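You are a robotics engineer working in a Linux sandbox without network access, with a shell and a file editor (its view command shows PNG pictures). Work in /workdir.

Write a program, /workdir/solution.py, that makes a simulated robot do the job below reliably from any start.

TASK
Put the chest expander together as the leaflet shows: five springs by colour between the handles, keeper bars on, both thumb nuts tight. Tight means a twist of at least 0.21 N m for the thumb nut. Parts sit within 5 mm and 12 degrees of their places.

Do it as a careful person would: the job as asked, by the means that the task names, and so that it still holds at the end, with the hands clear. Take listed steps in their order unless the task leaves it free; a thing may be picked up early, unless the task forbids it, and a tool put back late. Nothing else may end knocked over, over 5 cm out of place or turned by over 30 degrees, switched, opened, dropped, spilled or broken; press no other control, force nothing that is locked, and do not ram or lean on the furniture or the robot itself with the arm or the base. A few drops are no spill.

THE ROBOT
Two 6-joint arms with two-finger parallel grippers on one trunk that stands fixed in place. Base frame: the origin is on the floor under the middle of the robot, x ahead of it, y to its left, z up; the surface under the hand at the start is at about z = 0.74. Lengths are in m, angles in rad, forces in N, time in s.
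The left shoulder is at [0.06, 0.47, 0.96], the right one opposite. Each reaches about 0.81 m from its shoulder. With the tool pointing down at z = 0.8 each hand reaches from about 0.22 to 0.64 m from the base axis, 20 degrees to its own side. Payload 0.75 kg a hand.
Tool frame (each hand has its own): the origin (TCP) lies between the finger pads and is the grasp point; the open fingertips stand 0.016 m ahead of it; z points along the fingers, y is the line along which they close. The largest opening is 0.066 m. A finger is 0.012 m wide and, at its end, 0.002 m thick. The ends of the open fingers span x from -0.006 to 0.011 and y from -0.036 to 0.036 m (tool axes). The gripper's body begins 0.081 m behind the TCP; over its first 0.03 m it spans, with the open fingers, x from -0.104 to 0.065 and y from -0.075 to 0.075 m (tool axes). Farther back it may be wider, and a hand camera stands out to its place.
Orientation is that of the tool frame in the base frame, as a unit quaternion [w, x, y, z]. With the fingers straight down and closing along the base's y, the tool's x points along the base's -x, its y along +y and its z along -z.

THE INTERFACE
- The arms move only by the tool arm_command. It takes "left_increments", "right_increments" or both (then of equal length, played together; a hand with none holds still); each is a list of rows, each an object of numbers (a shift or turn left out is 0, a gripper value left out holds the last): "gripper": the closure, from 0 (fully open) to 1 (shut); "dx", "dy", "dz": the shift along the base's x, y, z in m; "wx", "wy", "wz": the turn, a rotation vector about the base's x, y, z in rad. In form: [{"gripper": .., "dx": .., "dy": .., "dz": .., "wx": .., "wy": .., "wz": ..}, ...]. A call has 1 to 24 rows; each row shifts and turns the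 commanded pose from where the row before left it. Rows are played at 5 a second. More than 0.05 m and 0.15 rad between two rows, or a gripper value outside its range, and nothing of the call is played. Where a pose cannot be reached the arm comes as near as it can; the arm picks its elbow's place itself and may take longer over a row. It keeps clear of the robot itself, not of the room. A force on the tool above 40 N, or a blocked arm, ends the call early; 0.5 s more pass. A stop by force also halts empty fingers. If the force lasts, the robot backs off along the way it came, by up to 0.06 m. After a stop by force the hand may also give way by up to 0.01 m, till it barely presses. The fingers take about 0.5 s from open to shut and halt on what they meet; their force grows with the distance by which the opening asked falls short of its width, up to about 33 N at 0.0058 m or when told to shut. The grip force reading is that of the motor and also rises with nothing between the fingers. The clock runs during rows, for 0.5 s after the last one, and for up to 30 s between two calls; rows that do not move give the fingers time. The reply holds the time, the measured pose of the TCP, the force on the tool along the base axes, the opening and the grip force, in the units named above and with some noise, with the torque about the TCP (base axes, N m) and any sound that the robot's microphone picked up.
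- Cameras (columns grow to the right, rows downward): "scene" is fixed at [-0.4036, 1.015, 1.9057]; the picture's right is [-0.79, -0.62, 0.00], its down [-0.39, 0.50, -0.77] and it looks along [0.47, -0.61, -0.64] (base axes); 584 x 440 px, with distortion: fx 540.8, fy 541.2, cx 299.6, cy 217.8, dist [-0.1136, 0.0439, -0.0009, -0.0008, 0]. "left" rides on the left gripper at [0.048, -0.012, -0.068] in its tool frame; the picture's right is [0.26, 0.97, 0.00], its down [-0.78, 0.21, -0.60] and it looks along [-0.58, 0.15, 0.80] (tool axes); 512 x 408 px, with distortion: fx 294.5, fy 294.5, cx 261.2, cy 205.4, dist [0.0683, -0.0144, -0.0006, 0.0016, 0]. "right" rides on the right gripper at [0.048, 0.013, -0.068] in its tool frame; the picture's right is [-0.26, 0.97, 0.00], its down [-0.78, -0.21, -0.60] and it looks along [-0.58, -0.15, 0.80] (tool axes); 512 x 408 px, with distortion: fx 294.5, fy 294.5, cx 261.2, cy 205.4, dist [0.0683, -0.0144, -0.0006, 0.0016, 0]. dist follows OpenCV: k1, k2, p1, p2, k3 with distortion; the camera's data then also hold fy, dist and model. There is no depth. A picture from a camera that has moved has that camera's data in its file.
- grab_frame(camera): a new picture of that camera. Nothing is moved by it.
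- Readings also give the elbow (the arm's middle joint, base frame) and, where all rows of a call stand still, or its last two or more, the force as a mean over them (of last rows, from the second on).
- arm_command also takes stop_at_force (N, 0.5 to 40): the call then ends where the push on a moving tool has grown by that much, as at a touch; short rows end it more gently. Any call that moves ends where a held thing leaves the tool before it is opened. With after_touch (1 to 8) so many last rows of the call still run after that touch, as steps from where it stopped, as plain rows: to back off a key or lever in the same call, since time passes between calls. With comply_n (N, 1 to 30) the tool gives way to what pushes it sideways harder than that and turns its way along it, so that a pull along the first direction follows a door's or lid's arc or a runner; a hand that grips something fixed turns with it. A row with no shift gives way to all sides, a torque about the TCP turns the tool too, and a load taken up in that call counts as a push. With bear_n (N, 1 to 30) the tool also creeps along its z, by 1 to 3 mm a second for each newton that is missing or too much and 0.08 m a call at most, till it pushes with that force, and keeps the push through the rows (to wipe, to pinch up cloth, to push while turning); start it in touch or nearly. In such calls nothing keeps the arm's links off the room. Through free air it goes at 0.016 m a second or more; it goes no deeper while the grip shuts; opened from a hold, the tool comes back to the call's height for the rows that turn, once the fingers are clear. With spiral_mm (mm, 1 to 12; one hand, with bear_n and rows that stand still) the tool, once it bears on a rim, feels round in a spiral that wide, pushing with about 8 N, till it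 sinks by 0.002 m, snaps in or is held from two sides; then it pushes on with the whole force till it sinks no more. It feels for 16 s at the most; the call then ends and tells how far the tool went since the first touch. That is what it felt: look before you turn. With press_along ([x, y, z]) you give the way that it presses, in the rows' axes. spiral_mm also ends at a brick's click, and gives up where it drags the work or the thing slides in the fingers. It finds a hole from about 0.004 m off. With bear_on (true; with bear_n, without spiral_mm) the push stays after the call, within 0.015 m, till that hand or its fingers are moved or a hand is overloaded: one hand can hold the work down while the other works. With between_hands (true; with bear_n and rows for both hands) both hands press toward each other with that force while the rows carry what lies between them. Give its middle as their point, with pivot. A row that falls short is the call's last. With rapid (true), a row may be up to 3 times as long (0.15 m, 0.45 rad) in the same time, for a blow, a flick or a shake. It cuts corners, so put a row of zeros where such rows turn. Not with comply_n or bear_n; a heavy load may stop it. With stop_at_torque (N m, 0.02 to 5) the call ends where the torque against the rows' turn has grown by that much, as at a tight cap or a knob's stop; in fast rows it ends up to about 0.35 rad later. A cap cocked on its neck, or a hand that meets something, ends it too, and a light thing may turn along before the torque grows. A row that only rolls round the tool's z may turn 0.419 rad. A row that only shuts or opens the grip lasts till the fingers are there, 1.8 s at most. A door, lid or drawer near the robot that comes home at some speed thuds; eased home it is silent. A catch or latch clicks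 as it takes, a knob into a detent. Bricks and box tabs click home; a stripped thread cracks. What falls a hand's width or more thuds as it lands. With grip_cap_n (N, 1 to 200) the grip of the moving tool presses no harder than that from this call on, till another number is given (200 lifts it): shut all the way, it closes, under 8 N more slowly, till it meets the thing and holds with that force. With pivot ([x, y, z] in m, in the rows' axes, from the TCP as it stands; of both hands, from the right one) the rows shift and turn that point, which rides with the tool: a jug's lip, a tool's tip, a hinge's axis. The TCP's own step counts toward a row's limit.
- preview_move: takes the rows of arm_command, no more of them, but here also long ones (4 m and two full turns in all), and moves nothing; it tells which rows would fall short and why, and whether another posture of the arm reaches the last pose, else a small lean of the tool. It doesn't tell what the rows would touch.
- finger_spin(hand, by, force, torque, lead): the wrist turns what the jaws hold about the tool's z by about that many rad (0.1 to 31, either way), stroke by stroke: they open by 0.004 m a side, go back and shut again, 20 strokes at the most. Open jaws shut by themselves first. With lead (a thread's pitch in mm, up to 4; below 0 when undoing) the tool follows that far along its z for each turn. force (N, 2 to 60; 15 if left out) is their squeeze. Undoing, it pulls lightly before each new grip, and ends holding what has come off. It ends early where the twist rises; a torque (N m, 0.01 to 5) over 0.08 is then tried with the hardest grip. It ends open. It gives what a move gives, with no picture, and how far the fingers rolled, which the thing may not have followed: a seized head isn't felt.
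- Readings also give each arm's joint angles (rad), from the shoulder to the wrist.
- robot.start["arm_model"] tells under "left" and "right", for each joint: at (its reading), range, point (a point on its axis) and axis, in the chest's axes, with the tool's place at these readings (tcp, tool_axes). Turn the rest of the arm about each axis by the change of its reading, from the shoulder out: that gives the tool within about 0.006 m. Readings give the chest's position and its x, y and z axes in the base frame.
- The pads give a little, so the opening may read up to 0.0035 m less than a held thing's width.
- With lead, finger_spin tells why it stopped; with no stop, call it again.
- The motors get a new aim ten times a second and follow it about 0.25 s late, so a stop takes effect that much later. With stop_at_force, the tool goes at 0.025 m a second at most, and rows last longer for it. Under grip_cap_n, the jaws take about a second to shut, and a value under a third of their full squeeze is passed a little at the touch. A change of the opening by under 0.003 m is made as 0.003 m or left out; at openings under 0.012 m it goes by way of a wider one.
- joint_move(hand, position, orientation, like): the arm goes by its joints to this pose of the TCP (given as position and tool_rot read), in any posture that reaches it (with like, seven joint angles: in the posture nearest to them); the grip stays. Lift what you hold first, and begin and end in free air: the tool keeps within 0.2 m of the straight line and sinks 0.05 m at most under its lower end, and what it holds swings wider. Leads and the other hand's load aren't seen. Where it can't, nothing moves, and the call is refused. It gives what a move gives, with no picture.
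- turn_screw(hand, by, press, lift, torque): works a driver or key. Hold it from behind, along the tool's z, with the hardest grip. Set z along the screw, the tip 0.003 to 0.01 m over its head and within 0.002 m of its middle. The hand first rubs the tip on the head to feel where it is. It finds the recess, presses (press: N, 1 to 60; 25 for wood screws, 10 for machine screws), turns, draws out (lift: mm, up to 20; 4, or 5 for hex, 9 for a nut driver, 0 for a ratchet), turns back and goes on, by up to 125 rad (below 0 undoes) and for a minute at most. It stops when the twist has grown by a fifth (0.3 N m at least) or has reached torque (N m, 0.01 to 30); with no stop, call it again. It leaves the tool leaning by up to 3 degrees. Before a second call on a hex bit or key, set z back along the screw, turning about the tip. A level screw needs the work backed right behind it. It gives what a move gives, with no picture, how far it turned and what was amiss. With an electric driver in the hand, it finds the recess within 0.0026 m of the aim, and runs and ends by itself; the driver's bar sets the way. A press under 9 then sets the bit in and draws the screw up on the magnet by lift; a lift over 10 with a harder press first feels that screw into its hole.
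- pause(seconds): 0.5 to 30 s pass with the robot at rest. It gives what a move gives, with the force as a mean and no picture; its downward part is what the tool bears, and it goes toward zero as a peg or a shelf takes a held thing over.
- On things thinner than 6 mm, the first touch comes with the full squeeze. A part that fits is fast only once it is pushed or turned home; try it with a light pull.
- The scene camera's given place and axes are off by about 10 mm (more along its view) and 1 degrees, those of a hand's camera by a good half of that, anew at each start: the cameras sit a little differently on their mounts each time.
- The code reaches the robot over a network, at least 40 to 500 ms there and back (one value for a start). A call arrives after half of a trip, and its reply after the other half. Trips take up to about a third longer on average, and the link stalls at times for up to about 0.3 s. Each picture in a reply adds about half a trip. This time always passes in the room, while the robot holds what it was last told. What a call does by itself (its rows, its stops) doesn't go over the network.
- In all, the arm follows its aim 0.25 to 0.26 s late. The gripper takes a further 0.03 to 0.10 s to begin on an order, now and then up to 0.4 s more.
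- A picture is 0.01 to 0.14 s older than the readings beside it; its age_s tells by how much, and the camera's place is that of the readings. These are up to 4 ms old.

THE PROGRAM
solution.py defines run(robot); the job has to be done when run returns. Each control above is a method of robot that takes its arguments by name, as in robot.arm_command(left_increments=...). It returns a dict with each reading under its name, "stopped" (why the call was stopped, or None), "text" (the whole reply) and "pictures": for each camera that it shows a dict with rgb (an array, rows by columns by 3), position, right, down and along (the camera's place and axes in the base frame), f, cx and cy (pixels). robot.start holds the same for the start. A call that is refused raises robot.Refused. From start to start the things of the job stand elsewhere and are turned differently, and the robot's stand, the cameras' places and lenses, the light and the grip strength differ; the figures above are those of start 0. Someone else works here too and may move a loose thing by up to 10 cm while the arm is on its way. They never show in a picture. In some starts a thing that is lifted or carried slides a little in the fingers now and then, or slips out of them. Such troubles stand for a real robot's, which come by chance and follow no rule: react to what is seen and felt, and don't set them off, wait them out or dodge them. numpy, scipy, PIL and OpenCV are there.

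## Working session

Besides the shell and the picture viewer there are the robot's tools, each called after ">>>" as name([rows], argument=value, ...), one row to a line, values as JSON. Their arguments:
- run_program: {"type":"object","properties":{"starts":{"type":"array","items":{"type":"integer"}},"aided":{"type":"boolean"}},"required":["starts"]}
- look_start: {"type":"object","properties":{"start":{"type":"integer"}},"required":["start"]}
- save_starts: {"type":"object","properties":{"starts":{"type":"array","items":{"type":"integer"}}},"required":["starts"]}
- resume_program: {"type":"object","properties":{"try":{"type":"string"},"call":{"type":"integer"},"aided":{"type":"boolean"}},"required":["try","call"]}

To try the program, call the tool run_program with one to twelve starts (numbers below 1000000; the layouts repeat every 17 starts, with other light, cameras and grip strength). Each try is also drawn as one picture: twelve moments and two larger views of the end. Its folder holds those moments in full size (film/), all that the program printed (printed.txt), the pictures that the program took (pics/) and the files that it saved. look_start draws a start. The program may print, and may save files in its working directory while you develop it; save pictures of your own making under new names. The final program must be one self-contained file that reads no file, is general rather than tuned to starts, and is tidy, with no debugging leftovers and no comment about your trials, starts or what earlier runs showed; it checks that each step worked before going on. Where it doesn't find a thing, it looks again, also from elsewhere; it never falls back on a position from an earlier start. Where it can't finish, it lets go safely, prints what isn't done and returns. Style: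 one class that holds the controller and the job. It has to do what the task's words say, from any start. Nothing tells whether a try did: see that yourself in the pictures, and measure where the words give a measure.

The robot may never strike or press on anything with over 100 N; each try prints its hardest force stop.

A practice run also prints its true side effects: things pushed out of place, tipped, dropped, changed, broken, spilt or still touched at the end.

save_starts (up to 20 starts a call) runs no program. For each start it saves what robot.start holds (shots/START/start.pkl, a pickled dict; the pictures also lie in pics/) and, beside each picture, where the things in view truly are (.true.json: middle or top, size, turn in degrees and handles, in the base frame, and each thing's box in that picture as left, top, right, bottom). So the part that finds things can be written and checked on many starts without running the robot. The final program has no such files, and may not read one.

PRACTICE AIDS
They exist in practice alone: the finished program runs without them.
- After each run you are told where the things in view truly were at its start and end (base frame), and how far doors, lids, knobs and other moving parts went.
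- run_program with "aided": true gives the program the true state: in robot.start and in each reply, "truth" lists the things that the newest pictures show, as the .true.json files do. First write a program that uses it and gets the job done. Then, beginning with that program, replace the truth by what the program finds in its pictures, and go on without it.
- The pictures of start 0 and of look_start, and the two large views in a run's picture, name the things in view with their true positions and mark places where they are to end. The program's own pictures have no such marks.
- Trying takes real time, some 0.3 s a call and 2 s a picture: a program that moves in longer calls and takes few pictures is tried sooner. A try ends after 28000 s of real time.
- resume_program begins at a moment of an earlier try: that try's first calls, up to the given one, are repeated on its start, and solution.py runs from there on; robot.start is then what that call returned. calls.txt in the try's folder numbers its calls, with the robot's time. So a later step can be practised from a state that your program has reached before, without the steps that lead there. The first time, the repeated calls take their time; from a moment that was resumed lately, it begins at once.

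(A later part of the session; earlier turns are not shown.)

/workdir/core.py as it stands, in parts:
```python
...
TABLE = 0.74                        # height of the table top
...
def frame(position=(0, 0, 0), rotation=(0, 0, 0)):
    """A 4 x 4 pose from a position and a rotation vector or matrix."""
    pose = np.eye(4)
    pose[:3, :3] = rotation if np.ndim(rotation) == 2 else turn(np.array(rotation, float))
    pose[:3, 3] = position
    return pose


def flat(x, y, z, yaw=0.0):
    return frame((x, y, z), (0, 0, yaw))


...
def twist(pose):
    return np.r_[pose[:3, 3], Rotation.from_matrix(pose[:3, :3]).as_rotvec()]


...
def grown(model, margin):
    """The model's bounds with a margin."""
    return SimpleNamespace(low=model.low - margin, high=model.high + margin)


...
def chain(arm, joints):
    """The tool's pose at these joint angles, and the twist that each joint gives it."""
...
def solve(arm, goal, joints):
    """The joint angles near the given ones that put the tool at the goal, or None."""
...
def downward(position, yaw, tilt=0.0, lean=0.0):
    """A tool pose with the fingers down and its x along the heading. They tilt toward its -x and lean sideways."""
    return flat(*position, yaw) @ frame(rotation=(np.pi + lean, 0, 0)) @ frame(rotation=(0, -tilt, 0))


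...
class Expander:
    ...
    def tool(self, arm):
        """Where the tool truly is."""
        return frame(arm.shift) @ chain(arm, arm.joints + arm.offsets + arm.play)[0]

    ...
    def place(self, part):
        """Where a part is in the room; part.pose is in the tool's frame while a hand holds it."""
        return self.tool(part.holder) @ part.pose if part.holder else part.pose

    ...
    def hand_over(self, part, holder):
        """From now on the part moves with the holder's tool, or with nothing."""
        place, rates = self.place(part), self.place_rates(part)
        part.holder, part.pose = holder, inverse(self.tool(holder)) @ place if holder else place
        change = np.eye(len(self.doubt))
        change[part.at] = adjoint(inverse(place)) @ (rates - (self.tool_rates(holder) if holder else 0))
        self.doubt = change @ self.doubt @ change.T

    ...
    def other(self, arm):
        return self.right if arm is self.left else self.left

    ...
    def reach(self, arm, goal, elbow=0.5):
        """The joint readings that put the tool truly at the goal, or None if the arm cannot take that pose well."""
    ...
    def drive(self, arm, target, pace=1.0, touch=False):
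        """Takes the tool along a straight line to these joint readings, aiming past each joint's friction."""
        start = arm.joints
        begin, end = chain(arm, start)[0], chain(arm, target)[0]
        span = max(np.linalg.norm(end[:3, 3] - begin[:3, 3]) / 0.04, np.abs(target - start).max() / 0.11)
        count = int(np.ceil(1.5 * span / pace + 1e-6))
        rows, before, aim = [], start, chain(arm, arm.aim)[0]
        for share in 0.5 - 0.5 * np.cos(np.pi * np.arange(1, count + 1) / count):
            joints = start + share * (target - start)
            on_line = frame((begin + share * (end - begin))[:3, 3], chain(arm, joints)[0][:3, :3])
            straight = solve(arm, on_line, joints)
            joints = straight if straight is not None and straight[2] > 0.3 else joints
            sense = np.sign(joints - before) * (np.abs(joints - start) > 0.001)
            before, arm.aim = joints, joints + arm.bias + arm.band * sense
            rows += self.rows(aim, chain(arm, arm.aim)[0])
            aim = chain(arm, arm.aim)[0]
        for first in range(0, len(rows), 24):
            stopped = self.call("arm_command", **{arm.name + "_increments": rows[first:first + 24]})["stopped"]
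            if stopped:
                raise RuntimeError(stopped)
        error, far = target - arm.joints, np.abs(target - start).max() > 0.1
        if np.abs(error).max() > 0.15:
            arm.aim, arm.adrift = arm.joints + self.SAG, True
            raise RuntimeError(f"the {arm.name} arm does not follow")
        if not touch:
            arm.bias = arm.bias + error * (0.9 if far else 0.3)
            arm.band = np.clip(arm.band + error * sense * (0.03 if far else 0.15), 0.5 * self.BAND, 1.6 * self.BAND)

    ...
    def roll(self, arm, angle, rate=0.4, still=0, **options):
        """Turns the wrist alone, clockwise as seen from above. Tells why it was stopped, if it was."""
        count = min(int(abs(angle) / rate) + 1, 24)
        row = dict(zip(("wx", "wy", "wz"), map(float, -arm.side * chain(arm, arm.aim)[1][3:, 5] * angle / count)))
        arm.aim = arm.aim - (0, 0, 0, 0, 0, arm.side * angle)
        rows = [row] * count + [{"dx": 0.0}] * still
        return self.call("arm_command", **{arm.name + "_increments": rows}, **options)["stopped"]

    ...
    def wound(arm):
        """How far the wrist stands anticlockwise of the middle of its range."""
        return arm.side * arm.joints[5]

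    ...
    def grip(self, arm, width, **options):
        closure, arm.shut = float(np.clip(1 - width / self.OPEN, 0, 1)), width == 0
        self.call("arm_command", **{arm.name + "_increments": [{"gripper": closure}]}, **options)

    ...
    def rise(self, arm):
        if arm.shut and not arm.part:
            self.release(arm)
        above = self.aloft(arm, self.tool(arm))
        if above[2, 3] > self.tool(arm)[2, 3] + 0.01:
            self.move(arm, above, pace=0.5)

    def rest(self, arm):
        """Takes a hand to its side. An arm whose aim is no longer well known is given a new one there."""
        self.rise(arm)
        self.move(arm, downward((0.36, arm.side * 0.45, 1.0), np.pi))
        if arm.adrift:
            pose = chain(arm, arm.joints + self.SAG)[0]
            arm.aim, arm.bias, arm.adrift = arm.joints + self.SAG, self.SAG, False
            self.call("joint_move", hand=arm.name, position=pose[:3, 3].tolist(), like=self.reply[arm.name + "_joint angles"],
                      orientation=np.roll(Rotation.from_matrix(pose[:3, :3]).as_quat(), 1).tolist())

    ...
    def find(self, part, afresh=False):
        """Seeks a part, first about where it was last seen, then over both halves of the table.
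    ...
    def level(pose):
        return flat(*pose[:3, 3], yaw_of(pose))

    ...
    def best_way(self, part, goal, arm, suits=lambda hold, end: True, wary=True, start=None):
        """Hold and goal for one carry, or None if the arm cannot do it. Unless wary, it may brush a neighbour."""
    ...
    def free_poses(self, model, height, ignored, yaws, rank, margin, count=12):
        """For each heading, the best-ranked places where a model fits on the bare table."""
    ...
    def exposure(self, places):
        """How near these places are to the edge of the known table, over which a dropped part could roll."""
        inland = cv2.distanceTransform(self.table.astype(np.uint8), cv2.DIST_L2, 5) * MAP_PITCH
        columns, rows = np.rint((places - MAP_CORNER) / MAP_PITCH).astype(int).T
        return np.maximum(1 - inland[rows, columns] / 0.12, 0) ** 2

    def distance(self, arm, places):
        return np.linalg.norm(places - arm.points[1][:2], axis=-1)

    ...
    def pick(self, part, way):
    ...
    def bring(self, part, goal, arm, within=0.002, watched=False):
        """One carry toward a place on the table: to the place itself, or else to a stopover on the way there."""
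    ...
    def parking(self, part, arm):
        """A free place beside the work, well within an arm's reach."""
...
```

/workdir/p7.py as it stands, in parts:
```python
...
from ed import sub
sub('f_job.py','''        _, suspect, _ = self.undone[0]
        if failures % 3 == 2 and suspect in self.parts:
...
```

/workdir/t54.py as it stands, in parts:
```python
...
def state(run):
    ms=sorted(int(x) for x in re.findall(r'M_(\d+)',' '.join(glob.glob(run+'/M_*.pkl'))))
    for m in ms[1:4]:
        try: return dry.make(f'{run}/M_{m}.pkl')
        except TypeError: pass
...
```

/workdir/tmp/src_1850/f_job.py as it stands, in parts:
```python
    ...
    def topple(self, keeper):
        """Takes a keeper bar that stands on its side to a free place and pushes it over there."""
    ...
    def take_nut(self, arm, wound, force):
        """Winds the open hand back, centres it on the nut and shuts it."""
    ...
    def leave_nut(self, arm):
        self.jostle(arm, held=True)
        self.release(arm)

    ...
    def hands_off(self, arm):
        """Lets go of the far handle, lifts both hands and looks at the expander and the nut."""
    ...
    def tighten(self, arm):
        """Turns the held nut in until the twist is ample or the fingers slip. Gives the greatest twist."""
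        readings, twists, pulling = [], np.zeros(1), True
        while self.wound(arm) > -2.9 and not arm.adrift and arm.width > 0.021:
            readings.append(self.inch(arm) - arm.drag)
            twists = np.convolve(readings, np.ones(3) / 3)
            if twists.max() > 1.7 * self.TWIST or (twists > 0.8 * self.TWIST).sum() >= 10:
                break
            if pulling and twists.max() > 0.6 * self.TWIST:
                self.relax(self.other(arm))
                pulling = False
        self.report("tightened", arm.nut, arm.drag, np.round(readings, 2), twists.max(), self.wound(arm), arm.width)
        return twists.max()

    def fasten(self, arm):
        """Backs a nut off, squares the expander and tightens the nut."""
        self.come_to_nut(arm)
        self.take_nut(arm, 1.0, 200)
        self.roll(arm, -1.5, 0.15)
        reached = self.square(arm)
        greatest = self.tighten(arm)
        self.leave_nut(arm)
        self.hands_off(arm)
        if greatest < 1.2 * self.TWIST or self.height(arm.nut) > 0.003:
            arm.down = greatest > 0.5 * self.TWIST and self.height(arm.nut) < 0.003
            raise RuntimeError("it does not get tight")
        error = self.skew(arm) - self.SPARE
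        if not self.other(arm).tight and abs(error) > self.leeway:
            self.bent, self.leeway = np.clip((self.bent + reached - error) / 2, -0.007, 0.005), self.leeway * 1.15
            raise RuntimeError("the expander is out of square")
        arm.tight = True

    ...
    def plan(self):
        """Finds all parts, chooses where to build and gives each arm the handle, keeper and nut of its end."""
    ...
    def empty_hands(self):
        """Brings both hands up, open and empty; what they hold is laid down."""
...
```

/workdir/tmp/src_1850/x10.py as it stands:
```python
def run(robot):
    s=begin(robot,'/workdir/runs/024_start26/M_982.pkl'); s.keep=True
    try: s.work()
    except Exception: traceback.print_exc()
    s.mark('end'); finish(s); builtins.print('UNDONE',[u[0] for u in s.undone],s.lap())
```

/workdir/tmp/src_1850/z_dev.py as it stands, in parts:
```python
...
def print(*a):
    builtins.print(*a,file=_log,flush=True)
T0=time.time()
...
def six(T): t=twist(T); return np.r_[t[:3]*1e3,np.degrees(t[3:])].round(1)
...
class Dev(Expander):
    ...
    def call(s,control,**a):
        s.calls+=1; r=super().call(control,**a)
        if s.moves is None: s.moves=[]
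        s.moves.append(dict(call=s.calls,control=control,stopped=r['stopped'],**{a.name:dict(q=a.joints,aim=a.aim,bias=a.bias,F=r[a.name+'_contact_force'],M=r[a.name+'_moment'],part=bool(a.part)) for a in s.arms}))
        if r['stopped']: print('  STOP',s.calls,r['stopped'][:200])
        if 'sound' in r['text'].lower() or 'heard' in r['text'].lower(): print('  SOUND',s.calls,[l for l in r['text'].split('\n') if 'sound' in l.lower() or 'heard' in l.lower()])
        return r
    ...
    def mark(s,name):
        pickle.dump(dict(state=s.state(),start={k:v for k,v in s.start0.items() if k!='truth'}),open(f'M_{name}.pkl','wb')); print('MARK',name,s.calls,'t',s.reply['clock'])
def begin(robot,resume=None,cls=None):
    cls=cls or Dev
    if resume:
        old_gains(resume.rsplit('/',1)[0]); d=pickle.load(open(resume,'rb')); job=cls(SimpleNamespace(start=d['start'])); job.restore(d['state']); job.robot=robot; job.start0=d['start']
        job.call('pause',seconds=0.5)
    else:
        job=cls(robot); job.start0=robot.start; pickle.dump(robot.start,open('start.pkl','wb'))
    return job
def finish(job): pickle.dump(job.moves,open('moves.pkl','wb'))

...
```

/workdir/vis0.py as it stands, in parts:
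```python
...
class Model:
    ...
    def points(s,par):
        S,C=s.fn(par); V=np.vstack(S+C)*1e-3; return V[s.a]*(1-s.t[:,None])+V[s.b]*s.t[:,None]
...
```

```bash
cd /workdir && cat > e.py <<'E'
import sys; sys.path.insert(0,'/workdir'); from ed import sub
sub('f_job.py','''        """Turns the held nut in until the twist is ample or the fingers slip. Gives the greatest twist."""
        readings, twists, pulling = [], np.zeros(1), True
        while self.wound(arm) > -2.9 and not arm.adrift and arm.width > 0.021:
''','''        """Turns the held nut in until the twist is ample or the fingers slip.
        Gives the greatest twist, which counts only if the nut has stayed between the pads."""
        readings, twists, pulling = [], np.zeros(1), True
        while self.wound(arm) > -2.9 and not arm.adrift and arm.width > 0.022:
''')
sub('f_job.py','''        return twists.max()

''','''        greatest = twists.max() * (arm.width > 0.022)
        self.leave_nut(arm)
        return greatest

''')
sub('f_job.py','''        greatest = self.tighten(arm)
        self.leave_nut(arm)
        self.hands_off(arm)
''','''        greatest = self.tighten(arm)
        for _ in range(2):
            if greatest < 1.5 * self.TWIST:                                     # a newly centred grip holds more
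                self.take_nut(arm, 1.0, 200)
                greatest = max(greatest, self.tighten(arm))
        self.hands_off(arm)
''')
sub('f_job.py','''        if not self.other(arm).tight and abs(error) > self.leeway:''','''        if abs(error) > self.leeway + 0.0012 * self.other(arm).tight:''')
E
python3 e.py; cat > src/x12.py <<'E'
def put_down_on_edge(s,k,lean,height,spot):
    arm=s.left
    way=s.best_way(k,flat(*spot,TABLE,np.pi/2),arm)
    if not way: raise RuntimeError('no way')
    s.pick(k,way); s.rise(arm)
    b=np.arctan2(*(np.array(spot)-arm.points[1][:2])[::-1]); best=None
    for sg in (1,-1):
        goal=downward((*spot,TABLE+0.17),b+np.pi,lean)@flat(0,0,0,sg*np.pi/2)
        q=solve(arm,frame(-arm.shift)@goal,np.array([-b,0.4,1.9,0,-0.5,sg*1.57*arm.side]))
        if q is None: q=solve(arm,frame(-arm.shift)@goal,np.array([-b,0.4,1.9,0,-0.5,-sg*1.57*arm.side]))
        if q is not None and abs(q[3])<1 and abs(q[5])<2.5: best=q
    q=best-arm.offsets; pose=chain(arm,q)[0]
    s.call('joint_move',hand='left',position=pose[:3,3].tolist(),like=np.insert(q,2,0).tolist(),orientation=np.roll(Rotation.from_matrix(pose[:3,:3]).as_quat(),1).tolist())
    for _ in range(2):
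        dz=TABLE+height-s.tool(arm)[2,3]
        s.call('arm_command',left_increments=[{'dz':float(dz*0.9/8)}]*8)
    print('drop from',six(s.place(k)))
    s.hand_over(k,None); arm.part=None; s.grip(arm,0.04)
    s.call('arm_command',left_increments=[{'dx':float(-0.01*np.cos(b)),'dy':float(-0.01*np.sin(b)),'dz':0.002}]*4+[{'dz':0.02}]*7)
    pose=downward((0.36,0.45,1.0),np.pi); q=s.reach(arm,pose); pose=chain(arm,q)[0]
    s.call('joint_move',hand='left',position=pose[:3,3].tolist(),like=np.insert(q,2,0).tolist(),orientation=np.roll(Rotation.from_matrix(pose[:3,:3]).as_quat(),1).tolist())
    arm.aim=q; arm.adrift=True; s.rest(arm); s.grip(arm,s.OPEN); k.pose=s.level(k.pose); s.find(k,afresh=True)
def run(robot):
    s=begin(robot); s.keep=True; rng=np.random.default_rng(1); done=0
    try:
        s.empty_hands(); s.plan(); k=s.right.keeper; s.rest(s.right)
        spot=(s.site[0,3]+0.05,s.site[1,3]-0.03+0.03)
        s.bring(s.handles[0],lambda: s.parking(s.handles[0],s.left),s.left) if False else None
        while time.time()-T0<800 and done<3:
            try:
                s.empty_hands()
                if k.pose is None or k.missing: s.find(k)
                if k.model.angle:
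                    print('ON SIDE',six(k.pose)); s.topple(k); print('AFTER',k.model.angle,six(k.pose)); done+=not k.model.angle
                else:
                    pad=grown(k.model,0.045); c=[p for p in s.free_poses(pad,TABLE,[k],[0.0],lambda pl,y: np.abs(s.distance(s.left,pl)-0.56)+s.exposure(pl)+0.3*np.abs(pl[:,1]-0.1),0.01,1)]
                    put_down_on_edge(s,k,rng.uniform(1.25,1.45),0.082,tuple(c[0][:2,3])); print('LANDED',k.model.angle,six(k.pose))
            except RuntimeError as e:
                print('Trouble',e); done+=0.34
    except Exception: traceback.print_exc()
    s.mark('end'); finish(s)
E
python3 build.py z_dev.py x12.py && OMP_NUM_THREADS=1 python3 - <<'E'
import sys; sys.path.insert(0,'/workdir')
from t54 import *
s=state('runs/034_start243'); s.plan(); k=s.right.keeper; arm=s.left
c=[p for p in s.free_poses(grown(k.model,0.045),TABLE,[k],[0.0],lambda pl,y: np.abs(s.distance(s.left,pl)-0.56)+s.exposure(pl)+0.3*np.abs(pl[:,1]-0.1),0.01,1)]
spot=tuple(c[0][:2,3]); b=np.arctan2(*(np.array(spot)-arm.points[1][:2])[::-1]); builtins.print(spot,b,s.best_way(k,flat(*spot,TABLE,np.pi/2),arm) is not None)
for sg in (1,-1):
    goal=downward((*spot,TABLE+0.17),b+np.pi,1.35)@flat(0,0,0,sg*np.pi/2); builtins.print(goal[:3,:3].round(2).tolist(),solve(arm,goal,np.array([-b,0.4,1.9,0,-0.5,sg*1.57])))
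E
```

```text
site [312.  -8. 740.   0.   0.  90.]
(np.float64(0.46799999999999997), np.float64(0.08799999999999997)) -0.7520473352926186 True
[[0.68, 0.16, 0.71], [0.73, -0.15, -0.67], [-0.0, 0.98, -0.22]] [ 0.75262422  0.47836431  2.04799447  0.00140436 -0.73467256 -1.57244545]
[[-0.68, -0.16, 0.71], [-0.73, 0.15, -0.67], [-0.0, -0.98, -0.22]] [ 0.7522065   0.47869221  2.04811419 -0.00163359 -0.73513956  1.57130927]
```

```bash
cd /workdir; ls; wc -l src/*; cat src/x12.py; cat build.py
```

```text
__pycache__
ba.py
ba_init.py
ba_show.py
build.py
core.py
dbg.py
dev.py
devlib.py
dry.py
e.py
ed.py
ffit.py
ffit2.py
kerr.py
kerr2.py
kin.py
map.png
mont.py
p1.py
p2.py
p3.py
p4.py
p5.py
p6.py
p7.py
pics
plot.py
runs
shots
solution.py
src
start0
t10.py
t11.py
t12.py
t13.py
t14.py
t15.py
t16.py
t17.py
t18.py
t19.py
t2.py
t20.py
t21.py
t22.py
t23.py
t24.py
t25.py
t26.py
t27.py
t28.py
t29.py
t3.py
t30.py
t31.py
t32.py
t33.py
t34.py
t35.py
t36.py
t37.py
t38.py
t39.py
t4.py
t40.py
t41.py
t42.py
t43.py
t44.py
t45.py
t46.py
t47.py
t48.py
t49.py
t5.py
t50.py
t51.py
t52.py
t53.py
t54.py
t55.py
t56.py
t57.py
t58.py
t6.py
t7.py
t8.py
t9.py
t_survey.py
tm.py
tm2.py
tmp
vis0.py
   515 src/a_geom.py
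   398 src/b_filter.py
   181 src/c_motion.py
   108 src/d_survey.py
   274 src/e_handle.py
   553 src/f_job.py
    11 src/x1.py
     5 src/x10.py
    13 src/x11.py
    41 src/x12.py
    12 src/x2.py
    17 src/x3.py
     5 src/x4.py
     7 src/x5.py
    38 src/x6.py
    36 src/x7.py
    17 src/x8.py
    20 src/x9.py
    95 src/z_dev.py
  2346 total
def put_down_on_edge(s,k,lean,height,spot):
    arm=s.left
    way=s.best_way(k,flat(*spot,TABLE,np.pi/2),arm)
    if not way: raise RuntimeError('no way')
    s.pick(k,way); s.rise(arm)
    b=np.arctan2(*(np.array(spot)-arm.points[1][:2])[::-1]); best=None
    for sg in (1,-1):
        goal=downward((*spot,TABLE+0.17),b+np.pi,lean)@flat(0,0,0,sg*np.pi/2)
        q=solve(arm,frame(-arm.shift)@goal,np.array([-b,0.4,1.9,0,-0.5,sg*1.57*arm.side]))
        if q is None: q=solve(arm,frame(-arm.shift)@goal,np.array([-b,0.4,1.9,0,-0.5,-sg*1.57*arm.side]))
        if q is not None and abs(q[3])<1 and abs(q[5])<2.5: best=q
    q=best-arm.offsets; pose=chain(arm,q)[0]
    s.call('joint_move',hand='left',position=pose[:3,3].tolist(),like=np.insert(q,2,0).tolist(),orientation=np.roll(Rotation.from_matrix(pose[:3,:3]).as_quat(),1).tolist())
    for _ in range(2):
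        dz=TABLE+height-s.tool(arm)[2,3]
        s.call('arm_command',left_increments=[{'dz':float(dz*0.9/8)}]*8)
    print('drop from',six(s.place(k)))
    s.hand_over(k,None); arm.part=None; s.grip(arm,0.04)
    s.call('arm_command',left_increments=[{'dx':float(-0.01*np.cos(b)),'dy':float(-0.01*np.sin(b)),'dz':0.002}]*4+[{'dz':0.02}]*7)
    pose=downward((0.36,0.45,1.0),np.pi); q=s.reach(arm,pose); pose=chain(arm,q)[0]
    s.call('joint_move',hand='left',position=pose[:3,3].tolist(),like=np.insert(q,2,0).tolist(),orientation=np.roll(Rotation.from_matrix(pose[:3,:3]).as_quat(),1).tolist())
    arm.aim=q; arm.adrift=True; s.rest(arm); s.grip(arm,s.OPEN); k.pose=s.level(k.pose); s.find(k,afresh=True)
def run(robot):
    s=begin(robot); s.keep=True; rng=np.random.default_rng(1); done=0
    try:
        s.empty_hands(); s.plan(); k=s.right.keeper; s.rest(s.right)
        spot=(s.site[0,3]+0.05,s.site[1,3]-0.03+0.03)
        s.bring(s.handles[0],lambda: s.parking(s.handles[0],s.left),s.left) if False else None
        while time.time()-T0<800 and done<3:
            try:
                s.empty_hands()
                if k.pose is None or k.missing: s.find(k)
                if k.model.angle:
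                    print('ON SIDE',six(k.pose)); s.topple(k); print('AFTER',k.model.angle,six(k.pose)); done+=not k.model.angle
                else:
                    pad=grown(k.model,0.045); c=[p for p in s.free_poses(pad,TABLE,[k],[0.0],lambda pl,y: np.abs(s.distance(s.left,pl)-0.56)+s.exposure(pl)+0.3*np.abs(pl[:,1]-0.1),0.01,1)]
                    put_down_on_edge(s,k,rng.uniform(1.25,1.45),0.082,tuple(c[0][:2,3])); print('LANDED',k.model.angle,six(k.pose))
            except RuntimeError as e:
                print('Trouble',e); done+=0.34
    except Exception: traceback.print_exc()
    s.mark('end'); finish(s)
import sys
def build(files,out):
    open(out,'w').write(''.join(open('src/'+f).read() for f in files))
if __name__=='__main__':
    import glob,os
    core=sorted(os.path.basename(f) for f in glob.glob('src/[a-f]_*.py'))
    build(core,'core.py'); build(core+['z_dev.py'],'dev.py')
    if len(sys.argv)>1: build(core+sys.argv[1:],'solution.py')
```

>>> run_program(starts=[243,245,242])

```text
start 243: the program ran to its end; ended at 131 s after 81 calls; force stops 0; side effects: exp keeper0 is still touched; picture: runs/035_start243/film.png
truly, at the start (base frame, m): expander handle middle [0.422, 0.124, 0.756], turned -109.0 degrees; expander handle middle [0.37, 0.303, 0.764], turned 86.0 degrees; yellow expander spring middle [0.431, -0.322, 0.759], turned -6.0 degrees; blue expander spring middle [0.427, -0.269, 0.759], turned -11.0 degrees; red expander spring middle [0.418, -0.448, 0.759], turned -6.0 degrees; blue expander spring middle [0.423, -0.406, 0.759], turned -6.0 degrees; yellow expander spring middle [0.427, -0.364, 0.759], turned -6.0 degrees; keeper bar middle [0.493, 0.328, 0.752], turned -4.0 degrees; keeper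 bar middle [0.548, 0.324, 0.752], turned -4.0 degrees; thumb nut middle [0.339, 0.412, 0.755], turned -94.0 degrees; thumb nut middle [0.413, 0.407, 0.755], turned -94.0 degrees; expander spring board middle [0.427, -0.364, 0.749], turned -96.0 degrees; expander leaflet middle [0.703, 0.003, 0.873], turned -89.0 degrees; expander parts board middle [0.433, 0.333, 0.744], turned -94.0 degrees
truly, at the end (base frame, m): expander handle middle [0.422, 0.124, 0.756], turned -109.0 degrees; expander handle middle [0.37, 0.303, 0.764], turned 86.0 degrees; yellow expander spring middle [0.431, -0.322, 0.759], turned -6.0 degrees; blue expander spring middle [0.427, -0.269, 0.759], turned -11.0 degrees; red expander spring middle [0.418, -0.448, 0.759], turned -6.0 degrees; blue expander spring middle [0.423, -0.406, 0.759], turned -6.0 degrees; yellow expander spring middle [0.427, -0.364, 0.759], turned -6.0 degrees; keeper bar middle [0.493, 0.327, 0.824], turned -4.0 degrees; keeper bar middle [0.548, 0.324, 0.752], turned -4.0 degrees; thumb nut middle [0.339, 0.412, 0.755], turned -94.0 degrees; thumb nut middle [0.413, 0.407, 0.755], turned -94.0 degrees; expander parts board middle [0.433, 0.333, 0.744], turned -94.0 degrees; expander spring board middle [0.427, -0.364, 0.749], turned -96.0 degrees; washing basket middle [0.76, 0.477, 0.785], turned -180.0 degrees; white t-shirt middle [0.772, 0.47, 0.781], its own corners (two of the hem, then the upper outer ends) [[0.776, 0.551, 0.745], [0.795, 0.47, 0.745], [0.671, 0.453, 0.745], [0.843, 0.529, 0.747]], the middle of its top edge [0.712, 0.385, 0.746], 16% lying open; expander leaflet middle [0.703, 0.003, 0.873], turned -89.0 degrees
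Traceback (most recent call last):
  File "solution.py", line 2161, in run
    put_down_on_edge(s,k,rng.uniform(1.25,1.45),0.082,tuple(c[0][:2,3])); print('LANDED',k.model.angle,six(k.pose))
    ~~~~~~~~~~~~~~~~^^^^^^^^^^^^^^^^^^^^^^^^^^^^^^^^^^^^^^^^^^^^^^^^^^^^
  File "solution.py", line 2137, in put_down_on_edge
    s.call('joint_move',hand='left',position=pose[:3,3].tolist(),like=np.insert(q,2,0).tolist(),orientation=np.roll(Rotation.from_matrix(pose[:3,:3]).as_quat(),1).tolist())
    ~~~~~~^^^^^^^^^^^^^^^^^^^^^^^^^^^^^^^^^^^^^^^^^^^^^^^^^^^^^^^^^^^^^^^^^^^^^^^^^^^^^^^^^^^^^^^^^^^^^^^^^^^^^^^^^^^^^^^^^^^^^^^^^^^^^^^^^^^^^^^^^^^^^^^^^^^^^^^^^^^^^^^^^^
  File "solution.py", line 2066, in call
    s.calls+=1; r=super().call(control,**a)
                  ~~~~~~~~~~~~^^^^^^^^^^^^^
  File "solution.py", line 917, in call
    reply = self.absorb(getattr(self.robot, control)(**arguments))
                        ~~~~~~~~~~~~~~~~~~~~~~~~~~~~^^^^^^^^^^^^^
Refused: it found no way there; nothing moved

start 245: the program ran to its end; ended at 128 s after 78 calls; force stops 0; side effects: exp keeper0 is still touched; picture: runs/035_start245/film.png
truly, at the start (base frame, m): expander handle middle [0.459, 0.231, 0.756], turned -78.0 degrees; expander handle middle [0.369, 0.4, 0.764], turned 86.0 degrees; yellow expander spring middle [0.451, -0.236, 0.759], turned 5.0 degrees; blue expander spring middle [0.448, -0.194, 0.759], turned 5.0 degrees; red expander spring middle [0.461, -0.362, 0.759], turned 5.0 degrees; blue expander spring middle [0.458, -0.32, 0.759], turned 5.0 degrees; yellow expander spring middle [0.455, -0.278, 0.759], turned 5.0 degrees; keeper bar middle [0.491, 0.426, 0.752], turned -4.0 degrees; keeper bar middle [0.546, 0.422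, 0.752], turned -4.0 degrees; thumb nut middle [0.32, 0.508, 0.755], turned 6.0 degrees; thumb nut middle [0.411, 0.504, 0.755], turned -94.0 degrees; expander spring board middle [0.455, -0.278, 0.749], turned -85.0 degrees; expander parts board middle [0.431, 0.43, 0.744], turned -94.0 degrees; expander leaflet middle [0.727, 0.131, 0.873], turned -95.0 degrees
truly, at the end (base frame, m): expander handle middle [0.459, 0.231, 0.756], turned -78.0 degrees; expander handle middle [0.369, 0.4, 0.764], turned 86.0 degrees; yellow expander spring middle [0.451, -0.236, 0.759], turned 5.0 degrees; blue expander spring middle [0.448, -0.194, 0.759], turned 5.0 degrees; red expander spring middle [0.461, -0.362, 0.759], turned 5.0 degrees; blue expander spring middle [0.458, -0.32, 0.759], turned 5.0 degrees; yellow expander spring middle [0.455, -0.278, 0.759], turned 5.0 degrees; keeper bar middle [0.491, 0.427, 0.825], turned -4.0 degrees; keeper bar middle [0.546, 0.422, 0.752], turned -4.0 degrees; thumb nut middle [0.32, 0.508, 0.755], turned 6.0 degrees; thumb nut middle [0.411, 0.504, 0.755], turned -94.0 degrees; expander parts board middle [0.431, 0.43, 0.744], turned -94.0 degrees; washing basket middle [0.76, 0.577, 0.785], turned 180.0 degrees; white t-shirt middle [0.772, 0.57, 0.781], its own corners (two of the hem, then the upper outer ends) [[0.776, 0.65, 0.745], [0.795, 0.57, 0.745], [0.671, 0.553, 0.745], [0.843, 0.628, 0.747]], the middle of its top edge [0.712, 0.485, 0.746], 16% lying open; expander spring board middle [0.455, -0.278, 0.749], turned -85.0 degrees; expander leaflet middle [0.727, 0.131, 0.873], turned -95.0 degrees
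Traceback (most recent call last):
  File "solution.py", line 2161, in run
    put_down_on_edge(s,k,rng.uniform(1.25,1.45),0.082,tuple(c[0][:2,3])); print('LANDED',k.model.angle,six(k.pose))
    ~~~~~~~~~~~~~~~~^^^^^^^^^^^^^^^^^^^^^^^^^^^^^^^^^^^^^^^^^^^^^^^^^^^^
  File "solution.py", line 2137, in put_down_on_edge
    s.call('joint_move',hand='left',position=pose[:3,3].tolist(),like=np.insert(q,2,0).tolist(),orientation=np.roll(Rotation.from_matrix(pose[:3,:3]).as_quat(),1).tolist())
    ~~~~~~^^^^^^^^^^^^^^^^^^^^^^^^^^^^^^^^^^^^^^^^^^^^^^^^^^^^^^^^^^^^^^^^^^^^^^^^^^^^^^^^^^^^^^^^^^^^^^^^^^^^^^^^^^^^^^^^^^^^^^^^^^^^^^^^^^^^^^^^^^^^^^^^^^^^^^^^^^^^^^^^^^
  File "solution.py", line 2066, in call
    s.calls+=1; r=super().call(control,**a)
                  ~~~~~~~~~~~~^^^^^^^^^^^^^
  File "solution.py", line 917, in call
    reply = self.absorb(getattr(self.robot, control)(**arguments))
                        ~~~~~~~~~~~~~~~~~~~~~~~~~~~~^^^^^^^^^^^^^
Refused: it found no way there; nothing moved

start 242: the program ran to its end; ended at 118 s after 76 calls; force stops 0; side effects: exp keeper0 is still touched; picture: runs/035_start242/film.png
truly, at the start (base frame, m): expander handle middle [0.496, 0.242, 0.756], turned -86.0 degrees; expander handle middle [0.424, 0.403, 0.764], turned 90.0 degrees; yellow expander spring middle [0.48, -0.214, 0.759], turned -9.0 degrees; blue expander spring middle [0.487, -0.172, 0.759], turned -9.0 degrees; red expander spring middle [0.462, -0.338, 0.759], turned -9.0 degrees; blue expander spring middle [0.468, -0.297, 0.759], turned -9.0 degrees; yellow expander spring middle [0.474, -0.255, 0.759], turned -9.0 degrees; keeper bar middle [0.544, 0.437, 0.752], turned 0.0 degrees; keeper bar middle [0.599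, 0.437, 0.752], turned 0.0 degrees; thumb nut middle [0.384, 0.51, 0.755], turned -90.0 degrees; thumb nut middle [0.44, 0.512, 0.755], turned 123.0 degrees; expander parts board middle [0.484, 0.437, 0.744], turned -90.0 degrees; expander spring board middle [0.474, -0.255, 0.749], turned -99.0 degrees; expander leaflet middle [0.775, 0.06, 0.873], turned -90.0 degrees
truly, at the end (base frame, m): expander handle middle [0.496, 0.242, 0.756], turned -86.0 degrees; expander handle middle [0.424, 0.403, 0.764], turned 90.0 degrees; yellow expander spring middle [0.48, -0.214, 0.759], turned -9.0 degrees; blue expander spring middle [0.487, -0.172, 0.759], turned -9.0 degrees; red expander spring middle [0.462, -0.338, 0.759], turned -9.0 degrees; blue expander spring middle [0.468, -0.297, 0.759], turned -9.0 degrees; yellow expander spring middle [0.474, -0.255, 0.759], turned -9.0 degrees; keeper bar middle [0.546, 0.436, 0.825], turned 0.0 degrees; keeper bar middle [0.599, 0.437, 0.752], turned 0.0 degrees; thumb nut middle [0.384, 0.51, 0.755], turned -90.0 degrees; thumb nut middle [0.44, 0.512, 0.755], turned 123.0 degrees; expander parts board middle [0.484, 0.437, 0.744], turned -90.0 degrees; washing basket middle [0.81, 0.577, 0.785], turned 180.0 degrees; white t-shirt middle [0.822, 0.57, 0.781], its own corners (two of the hem, then the upper outer ends) [[0.826, 0.65, 0.745], [0.845, 0.57, 0.745], [0.721, 0.553, 0.745], [0.893, 0.628, 0.747]], the middle of its top edge [0.762, 0.485, 0.746], 16% lying open; expander spring board middle [0.474, -0.255, 0.749], turned -99.0 degrees; expander leaflet middle [0.775, 0.06, 0.873], turned -90.0 degrees
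Traceback (most recent call last):
  File "solution.py", line 2161, in run
    put_down_on_edge(s,k,rng.uniform(1.25,1.45),0.082,tuple(c[0][:2,3])); print('LANDED',k.model.angle,six(k.pose))
    ~~~~~~~~~~~~~~~~^^^^^^^^^^^^^^^^^^^^^^^^^^^^^^^^^^^^^^^^^^^^^^^^^^^^
  File "solution.py", line 2137, in put_down_on_edge
    s.call('joint_move',hand='left',position=pose[:3,3].tolist(),like=np.insert(q,2,0).tolist(),orientation=np.roll(Rotation.from_matrix(pose[:3,:3]).as_quat(),1).tolist())
    ~~~~~~^^^^^^^^^^^^^^^^^^^^^^^^^^^^^^^^^^^^^^^^^^^^^^^^^^^^^^^^^^^^^^^^^^^^^^^^^^^^^^^^^^^^^^^^^^^^^^^^^^^^^^^^^^^^^^^^^^^^^^^^^^^^^^^^^^^^^^^^^^^^^^^^^^^^^^^^^^^^^^^^^^
  File "solution.py", line 2066, in call
    s.calls+=1; r=super().call(control,**a)
                  ~~~~~~~~~~~~^^^^^^^^^^^^^
  File "solution.py", line 917, in call
    reply = self.absorb(getattr(self.robot, control)(**arguments))
                        ~~~~~~~~~~~~~~~~~~~~~~~~~~~~^^^^^^^^^^^^^
Refused: it found no way there; nothing moved
```

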